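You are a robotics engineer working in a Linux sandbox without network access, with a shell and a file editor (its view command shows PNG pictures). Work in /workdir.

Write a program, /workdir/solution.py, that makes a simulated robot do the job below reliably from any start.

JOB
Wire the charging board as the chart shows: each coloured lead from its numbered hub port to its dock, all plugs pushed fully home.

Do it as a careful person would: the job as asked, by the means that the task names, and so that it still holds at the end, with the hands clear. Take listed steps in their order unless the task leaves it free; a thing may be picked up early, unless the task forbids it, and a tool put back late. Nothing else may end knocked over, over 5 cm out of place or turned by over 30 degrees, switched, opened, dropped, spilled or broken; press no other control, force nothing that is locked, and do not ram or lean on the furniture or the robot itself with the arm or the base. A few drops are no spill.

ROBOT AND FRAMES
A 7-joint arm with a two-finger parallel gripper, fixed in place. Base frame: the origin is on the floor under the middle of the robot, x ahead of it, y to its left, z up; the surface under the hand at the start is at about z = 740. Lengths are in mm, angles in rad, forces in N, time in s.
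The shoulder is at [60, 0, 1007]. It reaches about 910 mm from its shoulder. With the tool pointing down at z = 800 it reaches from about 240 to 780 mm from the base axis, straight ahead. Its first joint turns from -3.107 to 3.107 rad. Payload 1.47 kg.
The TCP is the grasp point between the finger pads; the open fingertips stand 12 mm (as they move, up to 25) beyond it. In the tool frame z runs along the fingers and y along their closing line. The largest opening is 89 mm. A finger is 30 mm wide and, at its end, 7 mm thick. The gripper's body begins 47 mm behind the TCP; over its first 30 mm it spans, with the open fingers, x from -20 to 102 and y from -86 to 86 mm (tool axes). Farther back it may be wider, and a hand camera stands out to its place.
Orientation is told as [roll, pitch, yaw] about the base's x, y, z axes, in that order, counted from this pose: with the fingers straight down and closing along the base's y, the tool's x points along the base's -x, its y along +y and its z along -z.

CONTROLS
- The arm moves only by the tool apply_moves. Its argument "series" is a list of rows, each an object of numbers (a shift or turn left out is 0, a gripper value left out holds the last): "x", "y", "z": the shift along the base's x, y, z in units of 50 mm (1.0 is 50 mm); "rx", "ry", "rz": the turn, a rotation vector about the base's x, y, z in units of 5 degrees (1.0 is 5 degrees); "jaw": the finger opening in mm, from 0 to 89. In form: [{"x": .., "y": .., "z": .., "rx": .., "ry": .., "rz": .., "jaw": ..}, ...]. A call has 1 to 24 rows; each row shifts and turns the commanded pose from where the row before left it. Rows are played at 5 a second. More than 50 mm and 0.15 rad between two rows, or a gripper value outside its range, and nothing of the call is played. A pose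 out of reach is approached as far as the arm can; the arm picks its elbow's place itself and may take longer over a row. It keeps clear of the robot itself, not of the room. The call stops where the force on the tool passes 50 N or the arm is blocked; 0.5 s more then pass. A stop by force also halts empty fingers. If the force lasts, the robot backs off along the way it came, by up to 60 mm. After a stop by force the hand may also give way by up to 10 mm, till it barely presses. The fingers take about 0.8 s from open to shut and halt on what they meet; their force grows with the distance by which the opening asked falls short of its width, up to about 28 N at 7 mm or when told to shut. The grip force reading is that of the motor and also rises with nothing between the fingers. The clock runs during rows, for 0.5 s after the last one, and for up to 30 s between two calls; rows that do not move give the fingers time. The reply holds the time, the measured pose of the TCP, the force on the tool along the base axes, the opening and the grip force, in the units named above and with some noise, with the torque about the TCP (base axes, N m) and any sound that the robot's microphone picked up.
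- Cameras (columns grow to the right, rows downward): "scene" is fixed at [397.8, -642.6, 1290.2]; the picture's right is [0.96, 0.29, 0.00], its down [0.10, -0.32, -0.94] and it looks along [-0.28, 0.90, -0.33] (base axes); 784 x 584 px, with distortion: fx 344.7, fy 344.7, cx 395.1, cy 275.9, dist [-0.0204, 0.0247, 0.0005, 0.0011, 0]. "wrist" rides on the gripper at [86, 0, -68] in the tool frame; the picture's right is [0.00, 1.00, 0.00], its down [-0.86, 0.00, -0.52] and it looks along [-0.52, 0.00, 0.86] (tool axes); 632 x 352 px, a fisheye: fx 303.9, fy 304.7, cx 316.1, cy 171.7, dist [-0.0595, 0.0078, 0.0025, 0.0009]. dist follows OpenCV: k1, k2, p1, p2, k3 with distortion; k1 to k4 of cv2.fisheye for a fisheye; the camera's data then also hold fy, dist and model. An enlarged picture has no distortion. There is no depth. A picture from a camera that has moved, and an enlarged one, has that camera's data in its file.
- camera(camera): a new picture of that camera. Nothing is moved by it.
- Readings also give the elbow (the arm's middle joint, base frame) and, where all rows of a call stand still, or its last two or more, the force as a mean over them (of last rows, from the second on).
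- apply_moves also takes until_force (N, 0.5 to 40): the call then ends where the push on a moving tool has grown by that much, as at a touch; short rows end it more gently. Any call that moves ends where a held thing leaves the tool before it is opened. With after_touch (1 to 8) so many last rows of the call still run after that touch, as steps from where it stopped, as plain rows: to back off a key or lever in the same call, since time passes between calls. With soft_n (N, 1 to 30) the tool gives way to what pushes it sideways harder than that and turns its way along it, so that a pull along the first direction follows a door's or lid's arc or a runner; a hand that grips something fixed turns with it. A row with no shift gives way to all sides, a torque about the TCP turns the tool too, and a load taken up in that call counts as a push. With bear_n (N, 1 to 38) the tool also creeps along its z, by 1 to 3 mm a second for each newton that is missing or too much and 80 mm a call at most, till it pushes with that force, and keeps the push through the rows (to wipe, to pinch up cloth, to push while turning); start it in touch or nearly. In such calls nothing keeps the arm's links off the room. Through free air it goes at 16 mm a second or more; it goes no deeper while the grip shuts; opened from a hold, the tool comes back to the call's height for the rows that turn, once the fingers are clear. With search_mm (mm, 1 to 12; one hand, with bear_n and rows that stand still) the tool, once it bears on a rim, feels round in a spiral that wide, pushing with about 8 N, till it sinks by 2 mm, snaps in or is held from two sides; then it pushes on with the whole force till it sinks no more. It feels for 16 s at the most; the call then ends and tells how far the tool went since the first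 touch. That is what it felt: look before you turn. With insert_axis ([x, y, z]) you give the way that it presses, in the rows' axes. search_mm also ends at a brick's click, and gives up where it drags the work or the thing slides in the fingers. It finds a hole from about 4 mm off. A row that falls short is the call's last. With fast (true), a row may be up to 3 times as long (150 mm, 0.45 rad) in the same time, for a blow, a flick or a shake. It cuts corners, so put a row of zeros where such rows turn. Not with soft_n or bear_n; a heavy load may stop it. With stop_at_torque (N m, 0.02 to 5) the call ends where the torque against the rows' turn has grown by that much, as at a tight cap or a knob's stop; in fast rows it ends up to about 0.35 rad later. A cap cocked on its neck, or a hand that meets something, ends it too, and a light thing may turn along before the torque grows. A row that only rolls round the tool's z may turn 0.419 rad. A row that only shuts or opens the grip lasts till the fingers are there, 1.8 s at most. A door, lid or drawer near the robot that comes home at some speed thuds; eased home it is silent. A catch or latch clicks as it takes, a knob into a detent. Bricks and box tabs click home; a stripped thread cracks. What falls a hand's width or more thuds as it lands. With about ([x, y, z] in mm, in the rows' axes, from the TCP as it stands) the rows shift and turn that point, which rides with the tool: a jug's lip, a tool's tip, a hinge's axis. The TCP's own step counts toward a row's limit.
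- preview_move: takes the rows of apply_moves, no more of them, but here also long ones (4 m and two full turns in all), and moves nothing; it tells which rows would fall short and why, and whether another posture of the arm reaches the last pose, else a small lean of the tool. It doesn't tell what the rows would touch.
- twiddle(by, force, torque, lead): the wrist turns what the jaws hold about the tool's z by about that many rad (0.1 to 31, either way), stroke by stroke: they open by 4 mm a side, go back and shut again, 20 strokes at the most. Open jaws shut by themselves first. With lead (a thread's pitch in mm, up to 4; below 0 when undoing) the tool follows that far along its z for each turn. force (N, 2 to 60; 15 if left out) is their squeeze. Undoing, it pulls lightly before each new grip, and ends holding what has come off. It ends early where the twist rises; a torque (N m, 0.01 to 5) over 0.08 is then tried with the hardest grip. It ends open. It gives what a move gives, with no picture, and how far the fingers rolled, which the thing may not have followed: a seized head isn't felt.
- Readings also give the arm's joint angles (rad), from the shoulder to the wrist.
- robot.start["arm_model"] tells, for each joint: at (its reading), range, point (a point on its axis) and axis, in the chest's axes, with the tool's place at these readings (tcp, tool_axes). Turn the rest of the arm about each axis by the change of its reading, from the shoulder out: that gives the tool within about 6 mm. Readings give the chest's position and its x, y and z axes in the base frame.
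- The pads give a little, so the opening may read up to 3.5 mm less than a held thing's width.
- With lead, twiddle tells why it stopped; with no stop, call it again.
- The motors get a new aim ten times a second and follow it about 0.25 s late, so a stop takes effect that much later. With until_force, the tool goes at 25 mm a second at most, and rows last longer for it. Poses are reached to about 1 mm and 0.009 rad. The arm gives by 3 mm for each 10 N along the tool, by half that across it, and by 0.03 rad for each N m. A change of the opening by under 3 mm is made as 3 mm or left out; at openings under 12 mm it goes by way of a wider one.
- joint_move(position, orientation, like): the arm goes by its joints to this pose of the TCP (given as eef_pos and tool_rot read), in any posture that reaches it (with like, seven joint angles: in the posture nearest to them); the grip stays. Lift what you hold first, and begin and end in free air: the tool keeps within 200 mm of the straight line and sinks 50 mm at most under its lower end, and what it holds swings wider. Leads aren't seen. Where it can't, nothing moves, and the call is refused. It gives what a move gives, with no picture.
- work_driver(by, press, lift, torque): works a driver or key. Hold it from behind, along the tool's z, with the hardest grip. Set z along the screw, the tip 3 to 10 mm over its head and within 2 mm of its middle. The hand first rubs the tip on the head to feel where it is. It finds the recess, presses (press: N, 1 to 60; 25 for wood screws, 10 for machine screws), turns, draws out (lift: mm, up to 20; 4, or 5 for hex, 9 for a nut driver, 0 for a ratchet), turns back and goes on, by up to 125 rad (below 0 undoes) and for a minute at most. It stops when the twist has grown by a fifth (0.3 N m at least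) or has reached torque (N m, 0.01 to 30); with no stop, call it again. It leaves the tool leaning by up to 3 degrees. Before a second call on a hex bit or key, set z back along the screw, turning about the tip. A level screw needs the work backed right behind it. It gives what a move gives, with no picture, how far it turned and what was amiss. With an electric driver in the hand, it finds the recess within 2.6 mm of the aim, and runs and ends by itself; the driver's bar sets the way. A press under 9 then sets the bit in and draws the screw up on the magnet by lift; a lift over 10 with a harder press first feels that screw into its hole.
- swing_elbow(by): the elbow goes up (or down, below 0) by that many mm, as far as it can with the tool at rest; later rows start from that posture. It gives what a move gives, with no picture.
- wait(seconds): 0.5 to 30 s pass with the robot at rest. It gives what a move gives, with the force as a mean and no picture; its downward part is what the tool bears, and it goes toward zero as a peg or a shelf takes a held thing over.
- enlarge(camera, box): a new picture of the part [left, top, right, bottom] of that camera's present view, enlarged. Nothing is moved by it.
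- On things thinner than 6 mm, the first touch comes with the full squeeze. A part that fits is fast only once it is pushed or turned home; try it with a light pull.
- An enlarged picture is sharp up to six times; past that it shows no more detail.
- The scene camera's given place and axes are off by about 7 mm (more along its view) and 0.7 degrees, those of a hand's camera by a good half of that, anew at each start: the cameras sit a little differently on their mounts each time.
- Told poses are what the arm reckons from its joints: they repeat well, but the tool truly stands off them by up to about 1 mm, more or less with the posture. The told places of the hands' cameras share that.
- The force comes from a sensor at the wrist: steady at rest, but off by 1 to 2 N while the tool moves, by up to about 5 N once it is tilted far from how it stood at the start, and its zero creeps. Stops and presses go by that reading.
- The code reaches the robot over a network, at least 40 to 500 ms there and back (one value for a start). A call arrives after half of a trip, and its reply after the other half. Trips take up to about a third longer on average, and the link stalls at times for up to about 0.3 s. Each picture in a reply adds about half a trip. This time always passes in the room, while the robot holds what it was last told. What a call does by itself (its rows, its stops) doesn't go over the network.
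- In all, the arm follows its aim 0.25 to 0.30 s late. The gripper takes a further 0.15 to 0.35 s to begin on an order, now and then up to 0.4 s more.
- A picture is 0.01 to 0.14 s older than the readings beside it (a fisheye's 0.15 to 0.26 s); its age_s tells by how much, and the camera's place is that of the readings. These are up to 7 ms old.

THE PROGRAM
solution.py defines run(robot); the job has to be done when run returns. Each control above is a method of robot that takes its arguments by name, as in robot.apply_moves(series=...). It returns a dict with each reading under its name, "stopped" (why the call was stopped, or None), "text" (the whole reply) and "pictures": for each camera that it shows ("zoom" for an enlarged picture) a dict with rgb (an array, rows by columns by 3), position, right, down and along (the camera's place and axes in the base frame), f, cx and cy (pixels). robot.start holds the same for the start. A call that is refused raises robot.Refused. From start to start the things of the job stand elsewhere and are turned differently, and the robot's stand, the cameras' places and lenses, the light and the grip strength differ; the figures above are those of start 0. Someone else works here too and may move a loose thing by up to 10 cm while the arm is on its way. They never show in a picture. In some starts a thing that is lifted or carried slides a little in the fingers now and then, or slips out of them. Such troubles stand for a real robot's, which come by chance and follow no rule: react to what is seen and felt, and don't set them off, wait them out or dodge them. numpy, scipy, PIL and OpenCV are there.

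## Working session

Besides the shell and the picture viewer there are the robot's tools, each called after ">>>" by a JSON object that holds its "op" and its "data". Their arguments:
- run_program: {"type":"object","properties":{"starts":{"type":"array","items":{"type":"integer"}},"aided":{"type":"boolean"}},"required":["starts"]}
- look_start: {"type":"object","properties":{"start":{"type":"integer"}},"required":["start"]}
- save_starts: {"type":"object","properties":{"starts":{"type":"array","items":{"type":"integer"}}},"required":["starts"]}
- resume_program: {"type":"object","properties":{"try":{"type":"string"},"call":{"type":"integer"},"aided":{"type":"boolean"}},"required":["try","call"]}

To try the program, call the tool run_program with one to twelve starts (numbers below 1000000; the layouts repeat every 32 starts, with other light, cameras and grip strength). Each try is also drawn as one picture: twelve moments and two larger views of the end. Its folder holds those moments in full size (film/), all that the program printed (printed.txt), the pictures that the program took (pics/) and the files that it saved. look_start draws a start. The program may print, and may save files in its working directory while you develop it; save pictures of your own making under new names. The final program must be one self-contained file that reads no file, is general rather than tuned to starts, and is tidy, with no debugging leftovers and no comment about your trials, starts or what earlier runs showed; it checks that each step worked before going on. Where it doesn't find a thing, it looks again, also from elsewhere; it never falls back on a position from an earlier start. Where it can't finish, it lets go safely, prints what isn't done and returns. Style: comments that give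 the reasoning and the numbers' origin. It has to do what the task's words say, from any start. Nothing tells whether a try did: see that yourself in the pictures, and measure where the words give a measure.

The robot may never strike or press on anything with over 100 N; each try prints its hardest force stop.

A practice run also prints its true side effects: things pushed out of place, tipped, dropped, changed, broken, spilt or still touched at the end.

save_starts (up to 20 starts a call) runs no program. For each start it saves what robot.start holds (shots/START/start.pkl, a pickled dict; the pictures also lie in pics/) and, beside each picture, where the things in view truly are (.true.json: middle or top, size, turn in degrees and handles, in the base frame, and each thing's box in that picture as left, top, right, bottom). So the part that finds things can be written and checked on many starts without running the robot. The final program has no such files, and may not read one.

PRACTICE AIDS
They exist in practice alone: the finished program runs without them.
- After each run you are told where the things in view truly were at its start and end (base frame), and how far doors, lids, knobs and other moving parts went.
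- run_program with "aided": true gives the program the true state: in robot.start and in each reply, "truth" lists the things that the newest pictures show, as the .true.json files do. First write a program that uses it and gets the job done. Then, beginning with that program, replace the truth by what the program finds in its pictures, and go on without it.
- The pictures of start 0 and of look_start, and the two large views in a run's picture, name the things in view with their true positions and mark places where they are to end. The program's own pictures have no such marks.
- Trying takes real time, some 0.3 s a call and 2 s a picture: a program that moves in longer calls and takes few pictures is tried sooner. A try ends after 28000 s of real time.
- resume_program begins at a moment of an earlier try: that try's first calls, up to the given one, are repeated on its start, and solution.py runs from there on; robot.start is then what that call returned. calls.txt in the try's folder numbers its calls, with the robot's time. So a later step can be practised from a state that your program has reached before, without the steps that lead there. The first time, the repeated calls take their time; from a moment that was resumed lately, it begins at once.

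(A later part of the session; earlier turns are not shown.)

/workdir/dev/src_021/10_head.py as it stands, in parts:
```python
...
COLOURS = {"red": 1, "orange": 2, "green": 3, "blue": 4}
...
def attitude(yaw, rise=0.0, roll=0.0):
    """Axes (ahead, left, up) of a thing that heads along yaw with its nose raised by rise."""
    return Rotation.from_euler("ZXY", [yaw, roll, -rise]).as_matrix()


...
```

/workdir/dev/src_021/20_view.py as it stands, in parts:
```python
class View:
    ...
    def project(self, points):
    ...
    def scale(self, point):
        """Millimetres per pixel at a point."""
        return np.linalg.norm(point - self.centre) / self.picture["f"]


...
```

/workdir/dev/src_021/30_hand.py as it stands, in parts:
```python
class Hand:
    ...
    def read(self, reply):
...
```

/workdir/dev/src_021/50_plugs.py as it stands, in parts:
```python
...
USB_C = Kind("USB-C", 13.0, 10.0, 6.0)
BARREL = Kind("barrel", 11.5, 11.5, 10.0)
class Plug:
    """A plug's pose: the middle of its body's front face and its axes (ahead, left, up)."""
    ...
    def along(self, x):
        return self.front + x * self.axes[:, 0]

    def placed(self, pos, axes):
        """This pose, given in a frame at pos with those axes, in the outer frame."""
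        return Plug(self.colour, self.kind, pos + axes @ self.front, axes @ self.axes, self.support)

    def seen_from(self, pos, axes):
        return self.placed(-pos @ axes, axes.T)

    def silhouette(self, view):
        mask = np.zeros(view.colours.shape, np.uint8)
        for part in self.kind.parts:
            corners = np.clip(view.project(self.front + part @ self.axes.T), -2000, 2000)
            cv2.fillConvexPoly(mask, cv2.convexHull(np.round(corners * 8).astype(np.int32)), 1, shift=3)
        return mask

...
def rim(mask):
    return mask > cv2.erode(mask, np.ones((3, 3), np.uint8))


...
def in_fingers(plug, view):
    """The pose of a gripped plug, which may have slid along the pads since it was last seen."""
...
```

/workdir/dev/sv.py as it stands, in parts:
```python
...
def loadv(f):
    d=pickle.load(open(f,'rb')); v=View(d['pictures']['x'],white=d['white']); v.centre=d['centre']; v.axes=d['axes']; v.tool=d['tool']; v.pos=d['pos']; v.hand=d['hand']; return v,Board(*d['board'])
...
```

View /workdir/dev/v.jpg

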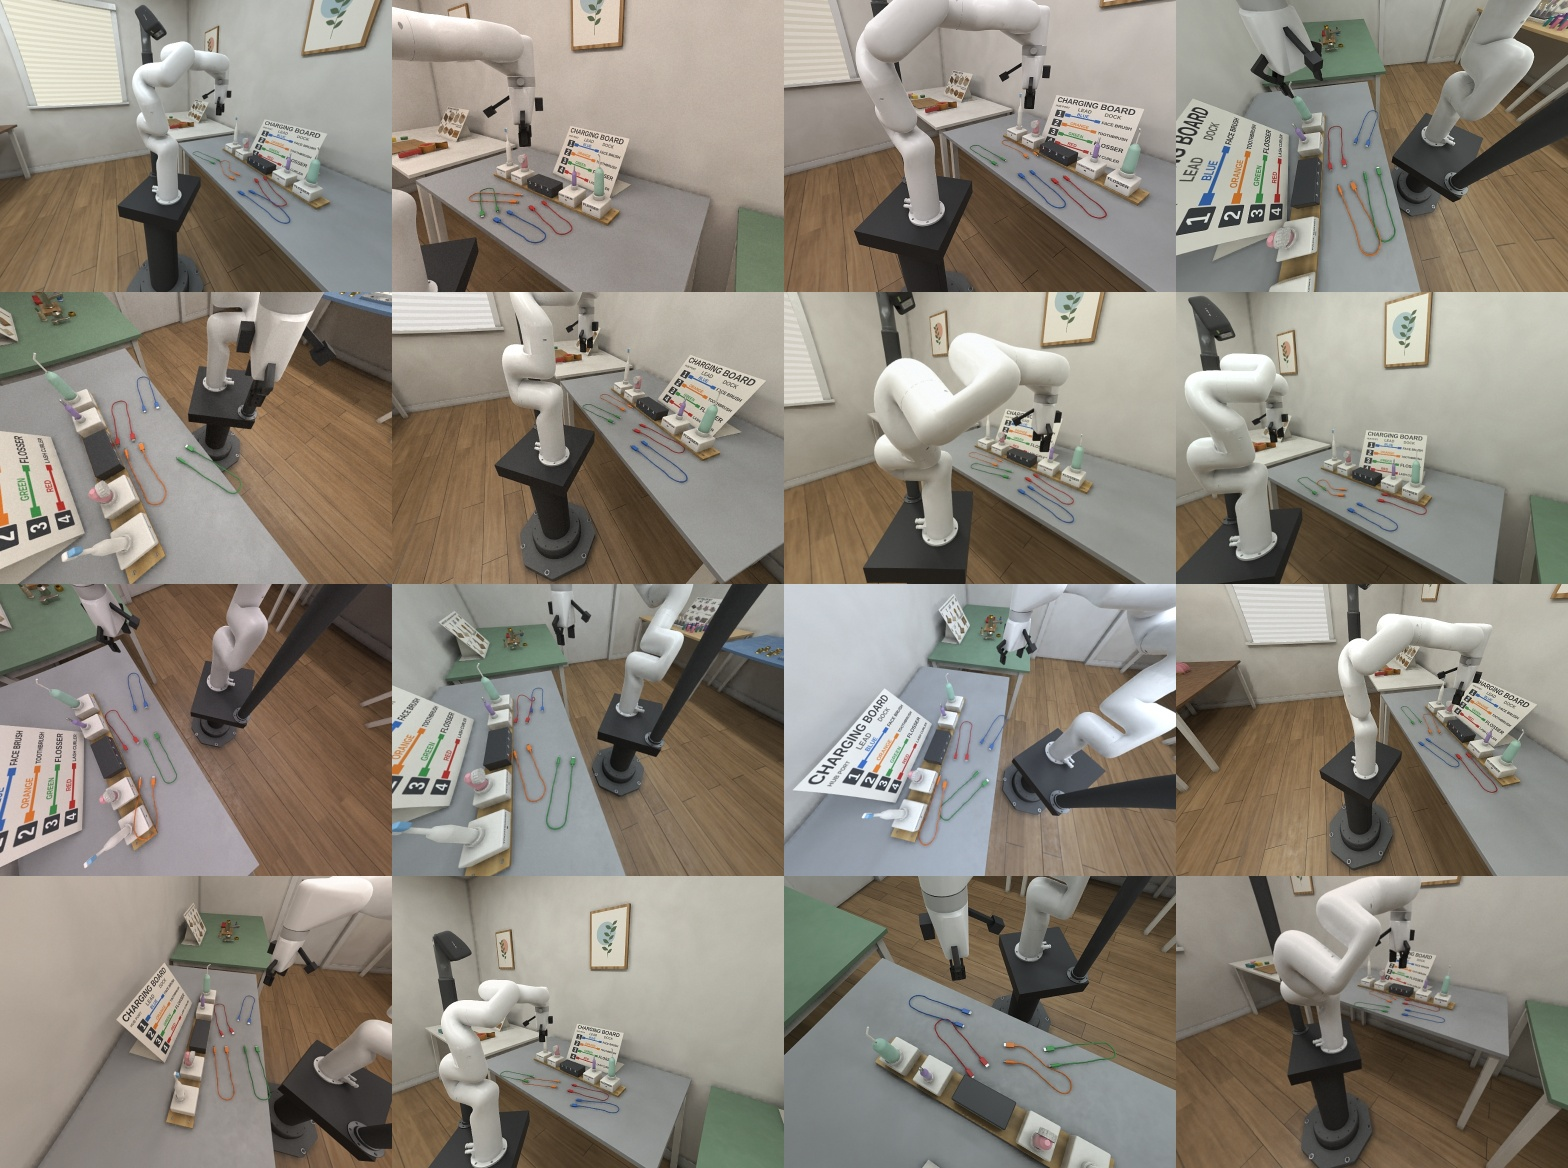

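```bash
cd /workdir; cat > dev/t_sl2.py <<'E'
import sys
exec(open('dev/sv.py').read().split("if __name__")[0])
ims=[]
for f,c,k in [('14/09s0','green',BARREL),('14/09s1','green',BARREL),('11/14s0','blue',USB_C),('11/14s1','blue',USB_C),('11/14s2','blue',USB_C),('31/13s0','blue',USB_C)]:
    v,b=loadv('runs/021_start'+f+'.pkl')
    held=Plug(c,k,np.array([21.2,0,-26.6]),attitude(0,-.14))
    p=held.placed(v.pos,v.hand)
    for it in range(3):
        p=in_fingers(p,v); h=p.seen_from(v.pos,v.hand); print(f,it,h.front,h.along(-17),round(np.degrees(h.rise),1),round(p.support,2))
        if it==0: p0=p
    own=v.colours==COLOURS[c]; ch=np.median(v.chroma[own&(p0.silhouette(v)>0)])
    im=(v.rgb[:,:,::-1]*1.5).clip(0,255).astype(np.uint8); im[rim(own.astype(np.uint8))]=(0,0,255); im[rim((own&(v.chroma>.5*ch)).astype(np.uint8))]=(255,255,255); im[rim(p0.silhouette(v))]=(0,255,255)
    x,y=v.project(p0.middle).astype(int); r=int(22/v.scale(p0.middle)); im=cv2.copyMakeBorder(im,r,r,r,r,0)[y:y+2*r,x:x+2*r]
    ims.append(cv2.resize(im,(500,500)))
cv2.imwrite('dev/v.jpg',np.vstack([np.hstack(ims[i:i+3]) for i in range(0,len(ims),3)]))
E
python3 dev/t_sl2.py
```

```text
14/09s0 0 [ 23.7  -0.3 -28. ] [  7.4  -0.3 -23.2] -16.7 0.98
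14/09s0 1 [ 24.1  -0.3 -28.4] [  7.9  -0.4 -23.3] -17.2 0.97
14/09s0 2 [ 24.4  -0.3 -28.6] [  8.2  -0.4 -23.7] -17.0 0.97
14/09s1 0 [ 25.6  -0.1 -29.1] [  9.3  -0.1 -24.5] -15.8 1.0
14/09s1 1 [ 27.7  -0.1 -30.8] [ 11.3  -0.1 -26.4] -14.8 1.0
14/09s1 2 [ 27.8  -0.1 -30.8] [ 11.4  -0.1 -26.6] -14.5 1.0
11/14s0 0 [ 23.   -0.4 -27.9] [  7.2  -0.4 -21.7] -21.6 1.0
11/14s0 1 [ 27.2  -0.4 -31.2] [ 11.2  -0.4 -25.6] -19.3 1.0
11/14s0 2 [ 26.6  -0.5 -30.7] [ 10.6  -0.5 -25. ] -19.6 1.0
11/14s1 0 [ 15.6   1.2 -23.8] [ -1.3   1.3 -22.1] -5.8 0.59
11/14s1 1 [ 14.1   1.3 -22.7] [ -2.8   1.3 -20.6] -6.8 0.58
11/14s1 2 [ 21.5  -0.9 -25.9] [  5.6  -0.9 -19.9] -20.3 1.0
11/14s2 0 [ 16.2   1.1 -24.4] [ -0.6   1.1 -22.1] -7.9 0.63
11/14s2 1 [ 21.1  -0.4 -25.6] [  5.2  -0.4 -19.7] -20.5 1.0
11/14s2 2 [ 23.8  -0.5 -27.4] [  7.6  -0.5 -22.1] -18.4 0.5
31/13s0 0 [ 20.1   0.1 -23.4] [  3.2   0.1 -25.4] 6.7 0.97
31/13s0 1 [ 21.1   0.  -24.1] [  4.3   0.  -26.8] 9.0 0.97
31/13s0 2 [ 21.8  -0.1 -24.3] [  5.3  -0.1 -28.2] 13.4 1.0
```

View /workdir/dev/v.jpg

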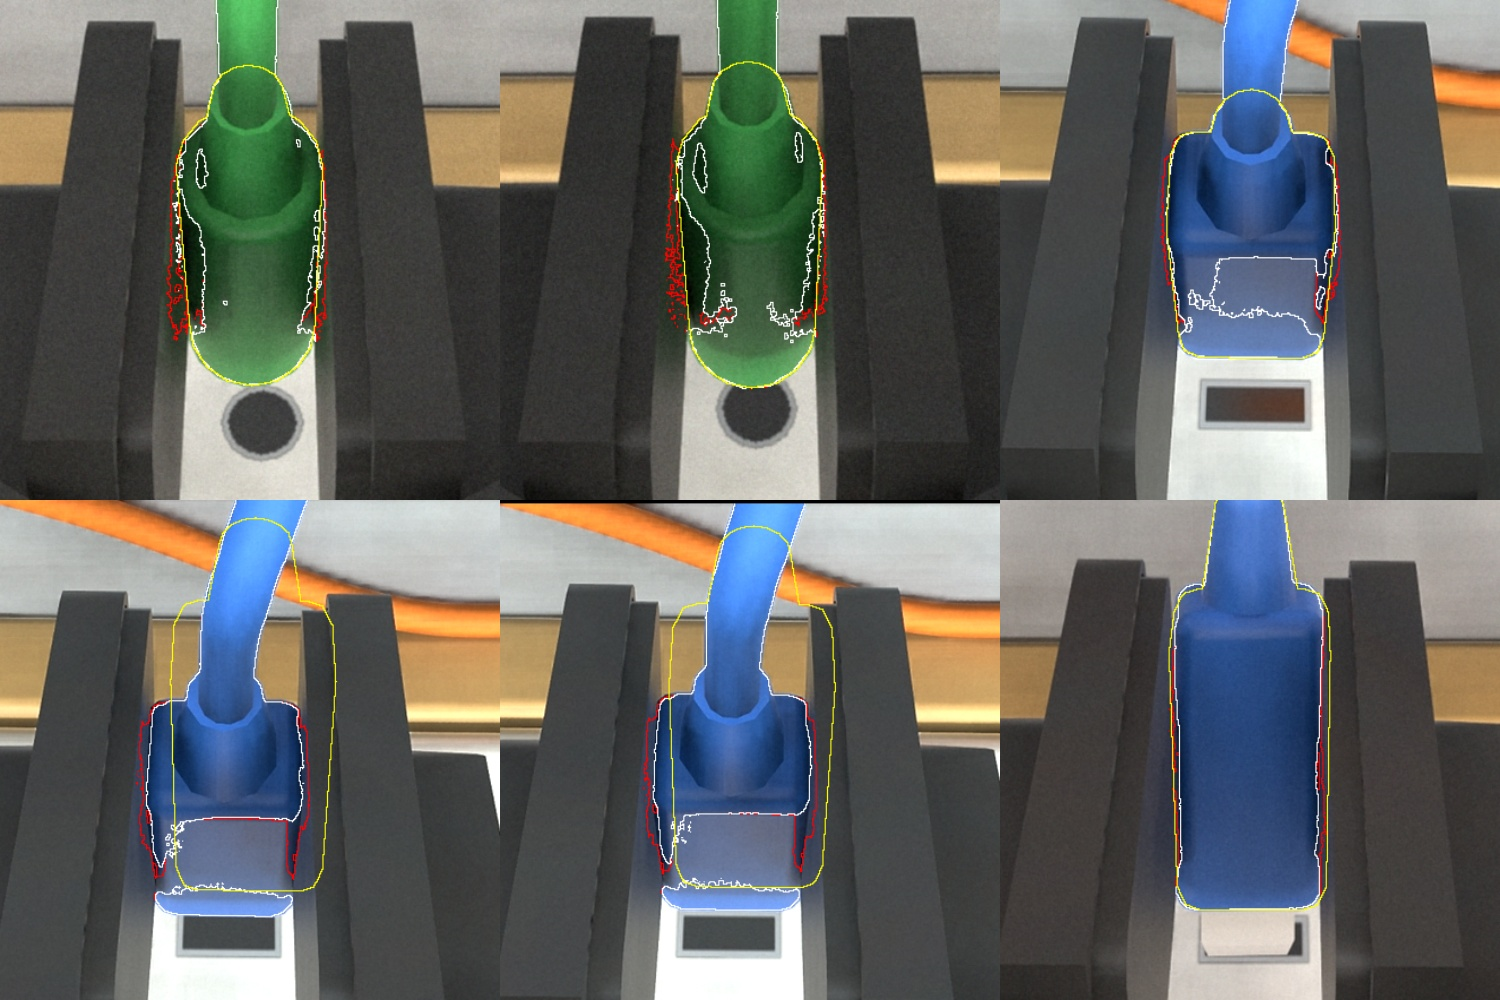

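```bash
cd /workdir; ls; ls dev dev/src; wc -l dev/src/*; cat dev/build.sh; cat dev/hooks.py
```

```text
__pycache__
dev
pics
runs
shots
solution.py
start0
dev:
ba.py
base.py
base2.py
build.sh
exp_lift.py
hooks.py
kin.py
meas.py
naive.py
ov.py
sheet.py
sheet_scene_0.jpg
sheet_scene_1.jpg
sheet_scene_2.jpg
sheet_scene_3.jpg
sheet_wrist_0.jpg
sheet_wrist_1.jpg
sheet_wrist_2.jpg
show.py
src
src_014
src_017
src_020
src_021
sub.py
sv.py
t_cross.py
t_fit.py
t_fit2.py
t_hand.py
t_hand2.py
t_hue.py
t_inhand.py
t_inhand2.py
t_land.py
t_lay.py
t_mirror.py
t_plan.py
t_reach.py
t_reach2.py
t_reach3.py
t_seat.py
t_side.py
t_sl.py
t_sl2.py
t_spot.py
t_tab.py
t_things.py
t_under.py
t_under2.py
v.jpg
v2.jpg
xs.py

dev/src:
10_head.py
20_view.py
30_hand.py
40_board.py
45_locate.py
50_plugs.py
60_survey.py
70_job.py
   49 dev/src/10_head.py
   70 dev/src/20_view.py
  109 dev/src/30_hand.py
   94 dev/src/40_board.py
   47 dev/src/45_locate.py
  148 dev/src/50_plugs.py
  262 dev/src/60_survey.py
  392 dev/src/70_job.py
 1171 total
# usage: build.sh [RUNDIR ROUND [STOP]]
cd /workdir; cat dev/src/*.py dev/hooks.py > solution.py
if [ -n "$1" ]; then echo "RESUME=('/workdir/runs/$1',$2,${1##*start}); STOP=${3:-99}" >> solution.py
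 t=$(grep -B1 "^--- $2 " runs/$1/log.txt | head -1 | cut -c3-); grep " $t s" runs/$1/calls.txt
else echo "RESUME=None; STOP=99" >> solution.py; fi
python3 -m py_compile solution.py


import pickle, time
np.set_printoptions(precision=1,suppress=True,linewidth=250)
LOG=open('log.txt','w'); ROUND=[0]; SEEN={}
def log(*a): print(*a,file=LOG,flush=True)
def pack(v): return dict(pictures={'x':v.picture},centre=v.centre,axes=v.axes,tool=v.tool)
def dump(name,v,board):
    name=f'{ROUND[0]:02d}{name}'; SEEN[name]=SEEN.get(name,-1)+1
    pickle.dump(dict(pack(v),board=(*board.origin[:2],board.yaw),white=HAND[0].white,pos=HAND[0].pos,hand=HAND[0].axes),open(f'{name}{SEEN[name]}.pkl','wb'))
HAND=[None]
_init=Hand.__init__
def _i(self,robot): HAND[0]=self; _init(self,robot)
Hand.__init__=_i
def dev_survey(job,survey,todo):
    ROUND[0]+=1
    for v in survey.views: dump('v',v,job.board)
    pickle.dump([e.home for e in job.ends],open(f'{ROUND[0]:02d}home.pk','wb'))
    log(f'--- {ROUND[0]} t={job.hand.reply["clock"]:.0f} edge {survey.edge} next: {todo[0] if todo else None}; seated',*[f'{p.support:.2f}/{job.board.local(p.front)[1]:+.1f}/{np.degrees(wrap(p.yaw-job.board.yaw)):.0f}' for p in survey.seated.values()],'POP'*('pop' in job.hand.heard))
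    log('   ',' '.join(f"{e.colour[0]}{'AB'[e.kind is not USB_A]}:"+('?' if e not in survey.plugs else '{:.0f},{:.0f},{:.0f}'.format(*job.board.local(survey.plugs[e].middle)[:2],np.degrees(wrap(survey.plugs[e].yaw-job.board.yaw)))+f'({survey.plugs[e].support:.2f}'+'S'*int(survey.plugs[e].on_side)+')') for e in job.ends if not e.home))

_move=Hand.move
def _m(self,pos,yaw=None,tilt=None,**k):
    q0=np.round(self.reply['joint angles'],2).tolist(); ok=_move(self,pos,yaw,tilt,**k)
    if not ok and not ('until_force' in k and 'force' in (self.reply['stopped'] or '')):
        log('  SHORT',self.pos-pos,None if yaw is None else round(self.yaw-yaw,2),q0,np.round(self.reply['joint angles'],2).tolist(),self.reply['elbow'][2],self.reply['stopped'])
    return ok
Hand.move=_m
_run=run
def run(robot):
    global locate_board
    if RESUME:
        d=pickle.load(open(RESUME[0]+f'/{RESUME[1]:02d}v0.pkl','rb')); homes=pickle.load(open(RESUME[0]+f'/{RESUME[1]:02d}home.pk','rb'))
        st=pickle.load(open(f'/workdir/shots/{RESUME[2]}/start.pkl','rb'))
        def _j(self,robot):
            HAND[0]=self
            class R: start=st
            _init(self,R); self.robot=robot; self.read(robot.start); self.white=d['white']
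            p=d['pictures']['x']; told=np.array([p[k] for k in('right','down','along')])
            self.mount=np.r_[(d['centre']-p['position'])@d['tool'],Rotation.from_matrix(d['axes'].T@told).as_rotvec()@d['tool']]
        Hand.__init__=_j; locate_board=lambda hand: Board(*d['board']); ROUND[0]=RESUME[1]-1
        _w=Job.work
        def w(self):
            for e,h in zip(self.ends,homes): e.home=h
            _w(self)
        Job.work=w
    _run(robot)
_sv=Job.survey
def _s(self,aside):
    if ROUND[0]>=STOP: raise SystemExit
    log(f'@ {self.hand.reply["clock"]:.1f}'); return _sv(self,aside)
Job.survey=_s

_sw=Hand.swing
def _w2(self,pos,yaw,tilt):
    q0=np.round(self.reply['joint angles'],1); t=self.reply['clock']; w=self.width; _sw(self,pos,yaw,tilt)
    if np.linalg.norm(self.pos-pos)>4 or self.reply['stopped'] or abs(q0[2])>1 or abs(self.reply['joint angles'][2])>.4: log('  SWING',self.pos-pos,q0,np.round(self.reply['joint angles'],1),f"{self.reply['clock']-t:.1f}",self.reply['stopped'])
Hand.swing=_w2
```

```bash
cd /workdir; cat dev/src/10_head.py dev/src/20_view.py dev/src/30_hand.py
```

```text
"""Wire the charging board: each lead from its hub port to its dock."""
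from itertools import product

import cv2
import numpy as np
from scipy.optimize import least_squares
from scipy.spatial.transform import Rotation

UP = np.array([0.0, 0.0, 1.0])
TABLE = 740.0
SOCKET_Z = TABLE + 40
BOX_TOP = TABLE + 66
PLANK_TOP = TABLE + 14
PLANK_HALF = 378.0
PORTS = {1: -60.0, 2: -20.0, 3: 20.0, 4: 60.0}
DOCKS = {"toothbrush": -300.0, "face brush": -170.0, "lash curler": 170.0, "flosser": 300.0}
SHOULDER = np.array([60.0, 0.0, 1007.0])
TOOL_DOWN = np.diag([-1.0, 1.0, -1.0])
FINGERTIP = 25.2
COLOURS = {"red": 1, "orange": 2, "green": 3, "blue": 4}


class Trouble(Exception):
    """A step did not work; the text says what was seen or felt."""


def heading(yaw):
    return np.array([np.cos(yaw), np.sin(yaw), 0.0])


def bearing(point):
    return np.arctan2(point[1] - SHOULDER[1], point[0] - SHOULDER[0])


def radius(points):
    return np.linalg.norm((points - SHOULDER)[..., :2], axis=-1)


def wrap(angle):
    return (angle + np.pi) % (2 * np.pi) - np.pi


def attitude(yaw, rise=0.0, roll=0.0):
    """Axes (ahead, left, up) of a thing that heads along yaw with its nose raised by rise."""
    return Rotation.from_euler("ZXY", [yaw, roll, -rise]).as_matrix()


def at_height(point, z):
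    return np.array([point[0], point[1], z], float)


class View:
    """A picture with its camera's geometry."""

    def __init__(self, picture, tool=np.eye(3), mount=np.zeros(6), white=np.ones(3)):
        self.picture = picture
        self.rgb = picture["rgb"]
        balanced = cv2.GaussianBlur(self.rgb / white, (0, 0), 0.7)
        self.colours, self.chroma = lead_colours(balanced), np.ptp(balanced, axis=-1)
        self.tool = tool
        self.remount(mount)

    def remount(self, mount):
        """Correct the told camera by a shift (mm) and a turn (rad), both in tool axes."""
        told = np.array([self.picture[k] for k in ("right", "down", "along")])
        self.centre = self.picture["position"] + self.tool @ mount[:3]
        self.axes = Rotation.from_rotvec(self.tool @ mount[3:]).apply(told)

    def project(self, points):
        p = self.picture
        x, y, z = np.moveaxis((np.asarray(points) - self.centre) @ self.axes.T, -1, 0)
        r = np.hypot(x, y) + 1e-9
        angle = np.minimum(np.arctan2(r, z), 1.4)
        if p.get("model") == "fisheye":
            spread = angle * np.polyval(np.r_[p["dist"][::-1], 1], angle ** 2)
        else:
            spread = np.tan(angle)
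        return np.stack([p["cx"] + p["f"] * spread * x / r,
                         p["cy"] + p.get("fy", p["f"]) * spread * y / r], -1)

    def sample(self, points, image=None, how=cv2.INTER_LINEAR):
        """The picture (or a map of its size) at a grid of points; 0 where it ends."""
        uv = self.project(points).astype(np.float32)
        return cv2.remap(self.rgb if image is None else image, uv[..., 0], uv[..., 1], how)

    def scale(self, point):
        """Millimetres per pixel at a point."""
        return np.linalg.norm(point - self.centre) / self.picture["f"]


def hsv(rgb):
    return cv2.split(cv2.cvtColor(rgb.astype(np.float32) / 255, cv2.COLOR_RGB2HSV))


def white_of(rgb):
    """The camera's colour cast, taken from the grey table."""
    _, saturation, value = hsv(rgb)
    grey = np.median(rgb[(saturation < 0.25) & (value > 0.3) & (value < 0.9)], axis=0)
    return grey / grey.mean()


def lead_colours(rgb):
    """For each pixel the number of the lead whose colour it has, or 0."""
    hue, saturation, value = hsv(rgb)
    hue = (hue + 60) % 360 - 60
    tests = {"red": (abs(hue) < 11) & (saturation > 0.38),
             "orange": (hue >= 11) & (hue < 19 + 13 * saturation) & (saturation > 0.42),
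             "green": (abs(hue - 120) < 22) & (saturation > 0.28),
             "blue": (abs(hue - 219) < 14) & (saturation > 0.34)}
    return sum(COLOURS[name] * (test & (value > 0.12)) for name, test in tests.items()).astype(np.uint8)


def grid(origin, first, firsts, second, seconds):
    """Points of a plane: columns step along the first direction, rows along the second."""
    return origin + firsts[None, :, None] * first + seconds[:, None, None] * second


def span(low, high, step):
    return np.arange(low, high + step / 2, step)


class Hand:
    """The arm's moves and the wrist camera."""

    LAST_JOINT = 2.95
    EASY_TURN = 2.75

    def __init__(self, robot):
        self.robot = robot
        self.mount = np.zeros(6)
        self.white = np.ones(3)
        self.heard = ""
        self.read(robot.start)
        told = View(robot.start["pictures"]["wrist"])
        self.lens = dict(told.picture, position=(told.centre - self.pos) @ self.tool,
                         **dict(zip(("right", "down", "along"), told.axes @ self.tool)))

    def read(self, reply):
        self.reply = reply
        self.pos = np.array(reply["eef_pos"], float)
        self.axes = Rotation.from_euler("xyz", reply["tool_rot"]).as_matrix()
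        self.tool = self.axes @ TOOL_DOWN
        yaw, self.roll, pitch = Rotation.from_matrix(self.axes).as_euler("ZXY")
        self.tilt = -pitch
        expected = bearing(self.pos) - np.pi - reply["joint angles"][6]
        self.yaw = expected + wrap(yaw - expected)
        self.force = np.array(reply.get("mean force", reply["force"]), float)
        self.width = reply["grip_width"]
        self.heard += " ".join(line for line in reply["text"].splitlines() if line.startswith("heard"))

    def play(self, steps, jaw=None, settle=0, **options):
        """Play rows of (shift in mm, turn in rad); True if nothing stopped them."""
        units = np.repeat([50.0, np.radians(5)], 3)
        steps = list(steps) + [np.zeros(6)] * settle
        rows = [dict(zip(("x", "y", "z", "rx", "ry", "rz"), map(float, s / units))) for s in steps]
        if jaw is not None:
            rows[0]["jaw"] = float(jaw)
        self.read(self.robot.apply_moves(series=rows, **options))
        return not self.reply["stopped"]

    def shift(self, by, rows=1, **options):
        return self.play([np.r_[np.asarray(by) / rows, 0, 0, 0]] * rows, **options)

    def set_jaw(self, opening, rows=4):
        self.play([], jaw=opening, settle=rows)

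    def overrun(self, pos, yaw):
        """How far the last joint would pass its range with the elbow upright."""
        return max(0.0, abs(bearing(pos) - np.pi - yaw) - self.LAST_JOINT)

    def unwound(self, pos, yaw, slack=0.0, near=None):
        """That heading, counted so that the last joint gets there: the nearest within slack."""
        near = self.yaw if near is None else near
        options = near + wrap(yaw - near) + 2 * np.pi * np.array([0, -1, 1])
        return min(options, key=lambda y: (max(self.overrun(pos, y), slack), abs(y - near)))

    def nearest(self, yaw):
        return self.yaw + wrap(yaw - self.yaw)

    def carried(self, pos):
        """The heading at another place that leaves the last joint as it is."""
        return self.yaw + bearing(pos) - bearing(self.pos)

    def move(self, pos, yaw=None, tilt=None, roll=0.0, step=40.0, settle=1, **options):
        """Go straight to a pose; True if it was reached."""
        pos = np.asarray(pos, float)
        goal = np.array([self.yaw if yaw is None else yaw, self.tilt if tilt is None else tilt, roll])
        for _ in range(6):
            now = np.array([self.yaw, self.tilt, self.roll])
            count = int(np.ceil(max(np.linalg.norm(pos - self.pos) / step, np.linalg.norm(goal - now) / 0.14, 1)))
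            last = count + settle <= 24
            turns = [attitude(*(now + (goal - now) * k / count)) for k in range(min(count, 24 if last else 20) + 1)]
            steps = [np.r_[(pos - self.pos) / count, Rotation.from_matrix(b @ a.T).as_rotvec()]
                     for a, b in zip(turns, turns[1:])]
            if not self.play(steps, settle=settle if last else 1, **options):
                return False
            if last:
                break
        return np.linalg.norm(pos - self.pos) < 6 and abs(goal[0] - self.yaw) < 0.05

    def swing(self, pos, yaw, tilt):
        """Go through free air by the joints, into the posture with the elbow upright.

        The heading is reached as far as the last joint keeps a margin.
        """
        inward = bearing(pos) - np.pi
        last = np.clip(inward - yaw, -self.EASY_TURN, self.EASY_TURN)
        upright = [bearing(pos), 0.0, 0.0, 2.1, 0.0, 1.0, last]
        orientation = Rotation.from_matrix(attitude(inward - last, tilt)).as_euler("xyz")
        try:
            self.read(self.robot.joint_move(position=pos.tolist(), orientation=orientation.tolist(), like=upright))
        except self.robot.Refused as refusal:
            print(refusal)

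    def look(self):
        return View(self.robot.camera(camera="wrist")["pictures"]["wrist"], self.tool, self.mount)

    def zoom(self, point, radius):
        """An enlarged picture of what lies within radius of a point."""
        lens = dict(self.lens, position=self.pos + self.tool @ self.lens["position"],
                    **{k: self.tool @ self.lens[k] for k in ("right", "down", "along")})
        view = View(lens, self.tool, self.mount)
        half = np.clip(lens["f"] * np.arctan(radius / np.linalg.norm(point - view.centre)), 50, 200)
        size = np.array(view.rgb.shape[1::-1])
        middle = np.clip(view.project(point), 20, size - 20)
        half = np.minimum(half, np.minimum(middle, size - middle))
        reply = self.robot.enlarge(camera="wrist", box=np.r_[middle - half, middle + half].tolist())
        return View(reply["pictures"]["zoom"], self.tool, self.mount, self.white)
```

```bash
cd /workdir; cat dev/src/50_plugs.py
```

```text
BODY = 28.0
RELIEF = 10.0
CABLE = 4.0
CABLE_LENGTH = 420.0
MIRRORED = 0.5


def cone(front, front_radius, rear, rear_radius):
    angles = np.linspace(0, 2 * np.pi, 16, endpoint=False)
    return np.array([[x, radius * np.cos(a), radius * np.sin(a)]
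                     for x, radius in ((front, front_radius), (rear, rear_radius)) for a in angles])


class Kind:
    """The shape of a plug: its coloured body and strain relief, each as a convex set of points."""

    def __init__(self, name, width, height, tip):
        self.name, self.width, self.height, self.tip = name, width, height, tip
        if width == height:
            body = cone(0, width / 2, -BODY, width / 2)
        else:
            corners = np.array(list(product((-1, 1), repeat=3))) * (np.array([BODY, width, height]) / 2 - 1.9)
            rounding = np.array([d for d in product((-1, 0, 1), repeat=3) if any(d)])
            rounding = 1.9 * rounding / np.linalg.norm(rounding, axis=1, keepdims=True)
            body = (corners[:, None] + rounding).reshape(-1, 3) - [BODY / 2, 0, 0]
        self.parts = [body, cone(-BODY, 4.2, -BODY - RELIEF, 2.7)]


USB_A = Kind("USB-A", 17.0, 10.0, 9.0)
USB_C = Kind("USB-C", 13.0, 10.0, 6.0)
BARREL = Kind("barrel", 11.5, 11.5, 10.0)


class Plug:
    """A plug's pose: the middle of its body's front face and its axes (ahead, left, up)."""

    def __init__(self, colour, kind, front, axes, support=0.0):
        self.colour, self.kind, self.front, self.axes, self.support = colour, kind, front, axes, support
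        self.yaw = np.arctan2(axes[1, 0], axes[0, 0])
        self.rise = np.arcsin(axes[2, 0])
        self.roll = np.arctan2(axes[2, 1], axes[2, 2])
        self.on_side = abs(self.roll) > np.pi / 4
        self.middle = self.along(-BODY / 2)
        self.tip = self.along(kind.tip)

    def along(self, x):
        return self.front + x * self.axes[:, 0]

    def placed(self, pos, axes):
        """This pose, given in a frame at pos with those axes, in the outer frame."""
        return Plug(self.colour, self.kind, pos + axes @ self.front, axes @ self.axes, self.support)

    def seen_from(self, pos, axes):
        return self.placed(-pos @ axes, axes.T)

    def silhouette(self, view):
        mask = np.zeros(view.colours.shape, np.uint8)
        for part in self.kind.parts:
            corners = np.clip(view.project(self.front + part @ self.axes.T), -2000, 2000)
            cv2.fillConvexPoly(mask, cv2.convexHull(np.round(corners * 8).astype(np.int32)), 1, shift=3)
        return mask

    def fitted(self, view, spread, gripped=False):
        """The pose near this one at which the plug's outline lies on the edges of its colour.

        spread tells how far it may differ: along and about its own three axes (mm, rad).
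        The result's support is the part of its outline that lies on such edges.
        """
        scale = view.scale(self.middle)
        other = (view.colours != COLOURS[self.colour]) & (view.colours > 0)
        other = cv2.dilate(other.astype(np.uint8), np.ones((5, 5), np.uint8)) > 0
        own = view.colours == COLOURS[self.colour]
        chromas = view.chroma[own & (self.silhouette(view) > 0)]
        if len(chromas) < 20:
            return Plug(self.colour, self.kind, self.front, self.axes)
        edge = rim((own & (view.chroma > MIRRORED * np.median(chromas))).astype(np.uint8)) & ~other

        def pose(x):
            axes = self.axes @ Rotation.from_rotvec(x[3:] * spread[3:]).as_matrix()
            return self.middle + self.axes @ (x[:3] * spread[:3]) + axes[:, 0] * BODY / 2, axes

        def distances(x, pixels):
            front, axes = pose(x)
            outlines = [view.project(front + part @ axes.T) for part in self.kind.parts]
            return scale * (0.5 + np.min([hull_distance(pixels, outline) for outline in outlines], axis=0))

        def misfit(x, pixels, soft):
            return np.r_[soft * np.arctan(distances(x, pixels) / soft) * 30 / np.sqrt(len(pixels)), x]

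        def usable(x, mask):
            pixels = np.argwhere(mask)[:, ::-1]
            if not gripped:
                return pixels
            front, axes = pose(x)
            half = self.kind.width / 2 - 1.2
            between = np.array(list(product((12, -BODY - RELIEF), (-half, half), (0,))))
            return pixels[hull_distance(pixels, view.project(front + between @ axes.T)) < 0]

        x = np.zeros(6)
        for gate, soft in ((6.0, 1.5), (3.0, 0.6), (1.0, 0.15)):
            pixels = usable(x, edge)
            near = pixels[abs(distances(x, pixels)) < gate]
            if len(near) < 20:
                return Plug(self.colour, self.kind, self.front, self.axes)
            near = near[::len(near) // 300 + 1]
            x = least_squares(misfit, x, args=(near, max(soft, scale / 2)), max_nfev=12).x
        plug = Plug(self.colour, self.kind, *pose(x))
        columns, rows = usable(x, rim(plug.silhouette(view))).T
        away = cv2.distanceTransform((~edge).astype(np.uint8), cv2.DIST_L2, 3)
        plug.support = np.sum(away[rows, columns] < max(0.4 / scale, 1.2)) / max(len(rows), 1)
        return plug


def rim(mask):
    return mask > cv2.erode(mask, np.ones((3, 3), np.uint8))


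def hull_distance(pixels, points):
    """How far each pixel lies outside the convex hull of the points (below 0: inside)."""
    corners = points[cv2.convexHull(points.astype(np.float32), returnPoints=False)[:, 0]]
    sides = np.roll(corners, -1, axis=0) - corners
    normals = sides[:, ::-1] * [1, -1] / (np.hypot(*sides.T)[:, None] + 1e-9)
    return (pixels @ normals.T - (corners * normals).sum(1)).max(1)


ON_TABLE = np.array([6.0, 6.0, 1.0, 0.1, 0.05, 0.3])
IN_HAND = np.array([3.0, 3.0, 2.0, 0.005, 0.15, 0.005])
IN_SOCKET = np.array([3.0, 3.0, 0.3, 0.02, 0.02, 0.15])


def lying(colour, kinds, front, yaw, view):
    """The kind of plug, flat or on its side, that best fits the picture near that place."""
    guesses = [Plug(colour, kind, at_height(front, TABLE + height / 2), attitude(yaw, 0, roll))
               for kind in kinds for height, roll in {kind.width: np.pi / 2, kind.height: 0.0}.items()]
    return max((guess.fitted(view, ON_TABLE) for guess in guesses),
               key=lambda plug: plug.support - 0.05 * abs(plug.roll))


def in_fingers(plug, view):
    """The pose of a gripped plug, which may have slid along the pads since it was last seen."""
    fits = []
    for slide in (0, 4, -4, 8, -8):
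        fits.append(Plug(plug.colour, plug.kind, plug.along(slide), plug.axes).fitted(view, IN_HAND, gripped=True))
        if fits[-1].support > 0.9:
            break
    return max(fits, key=lambda fit: fit.support)
```

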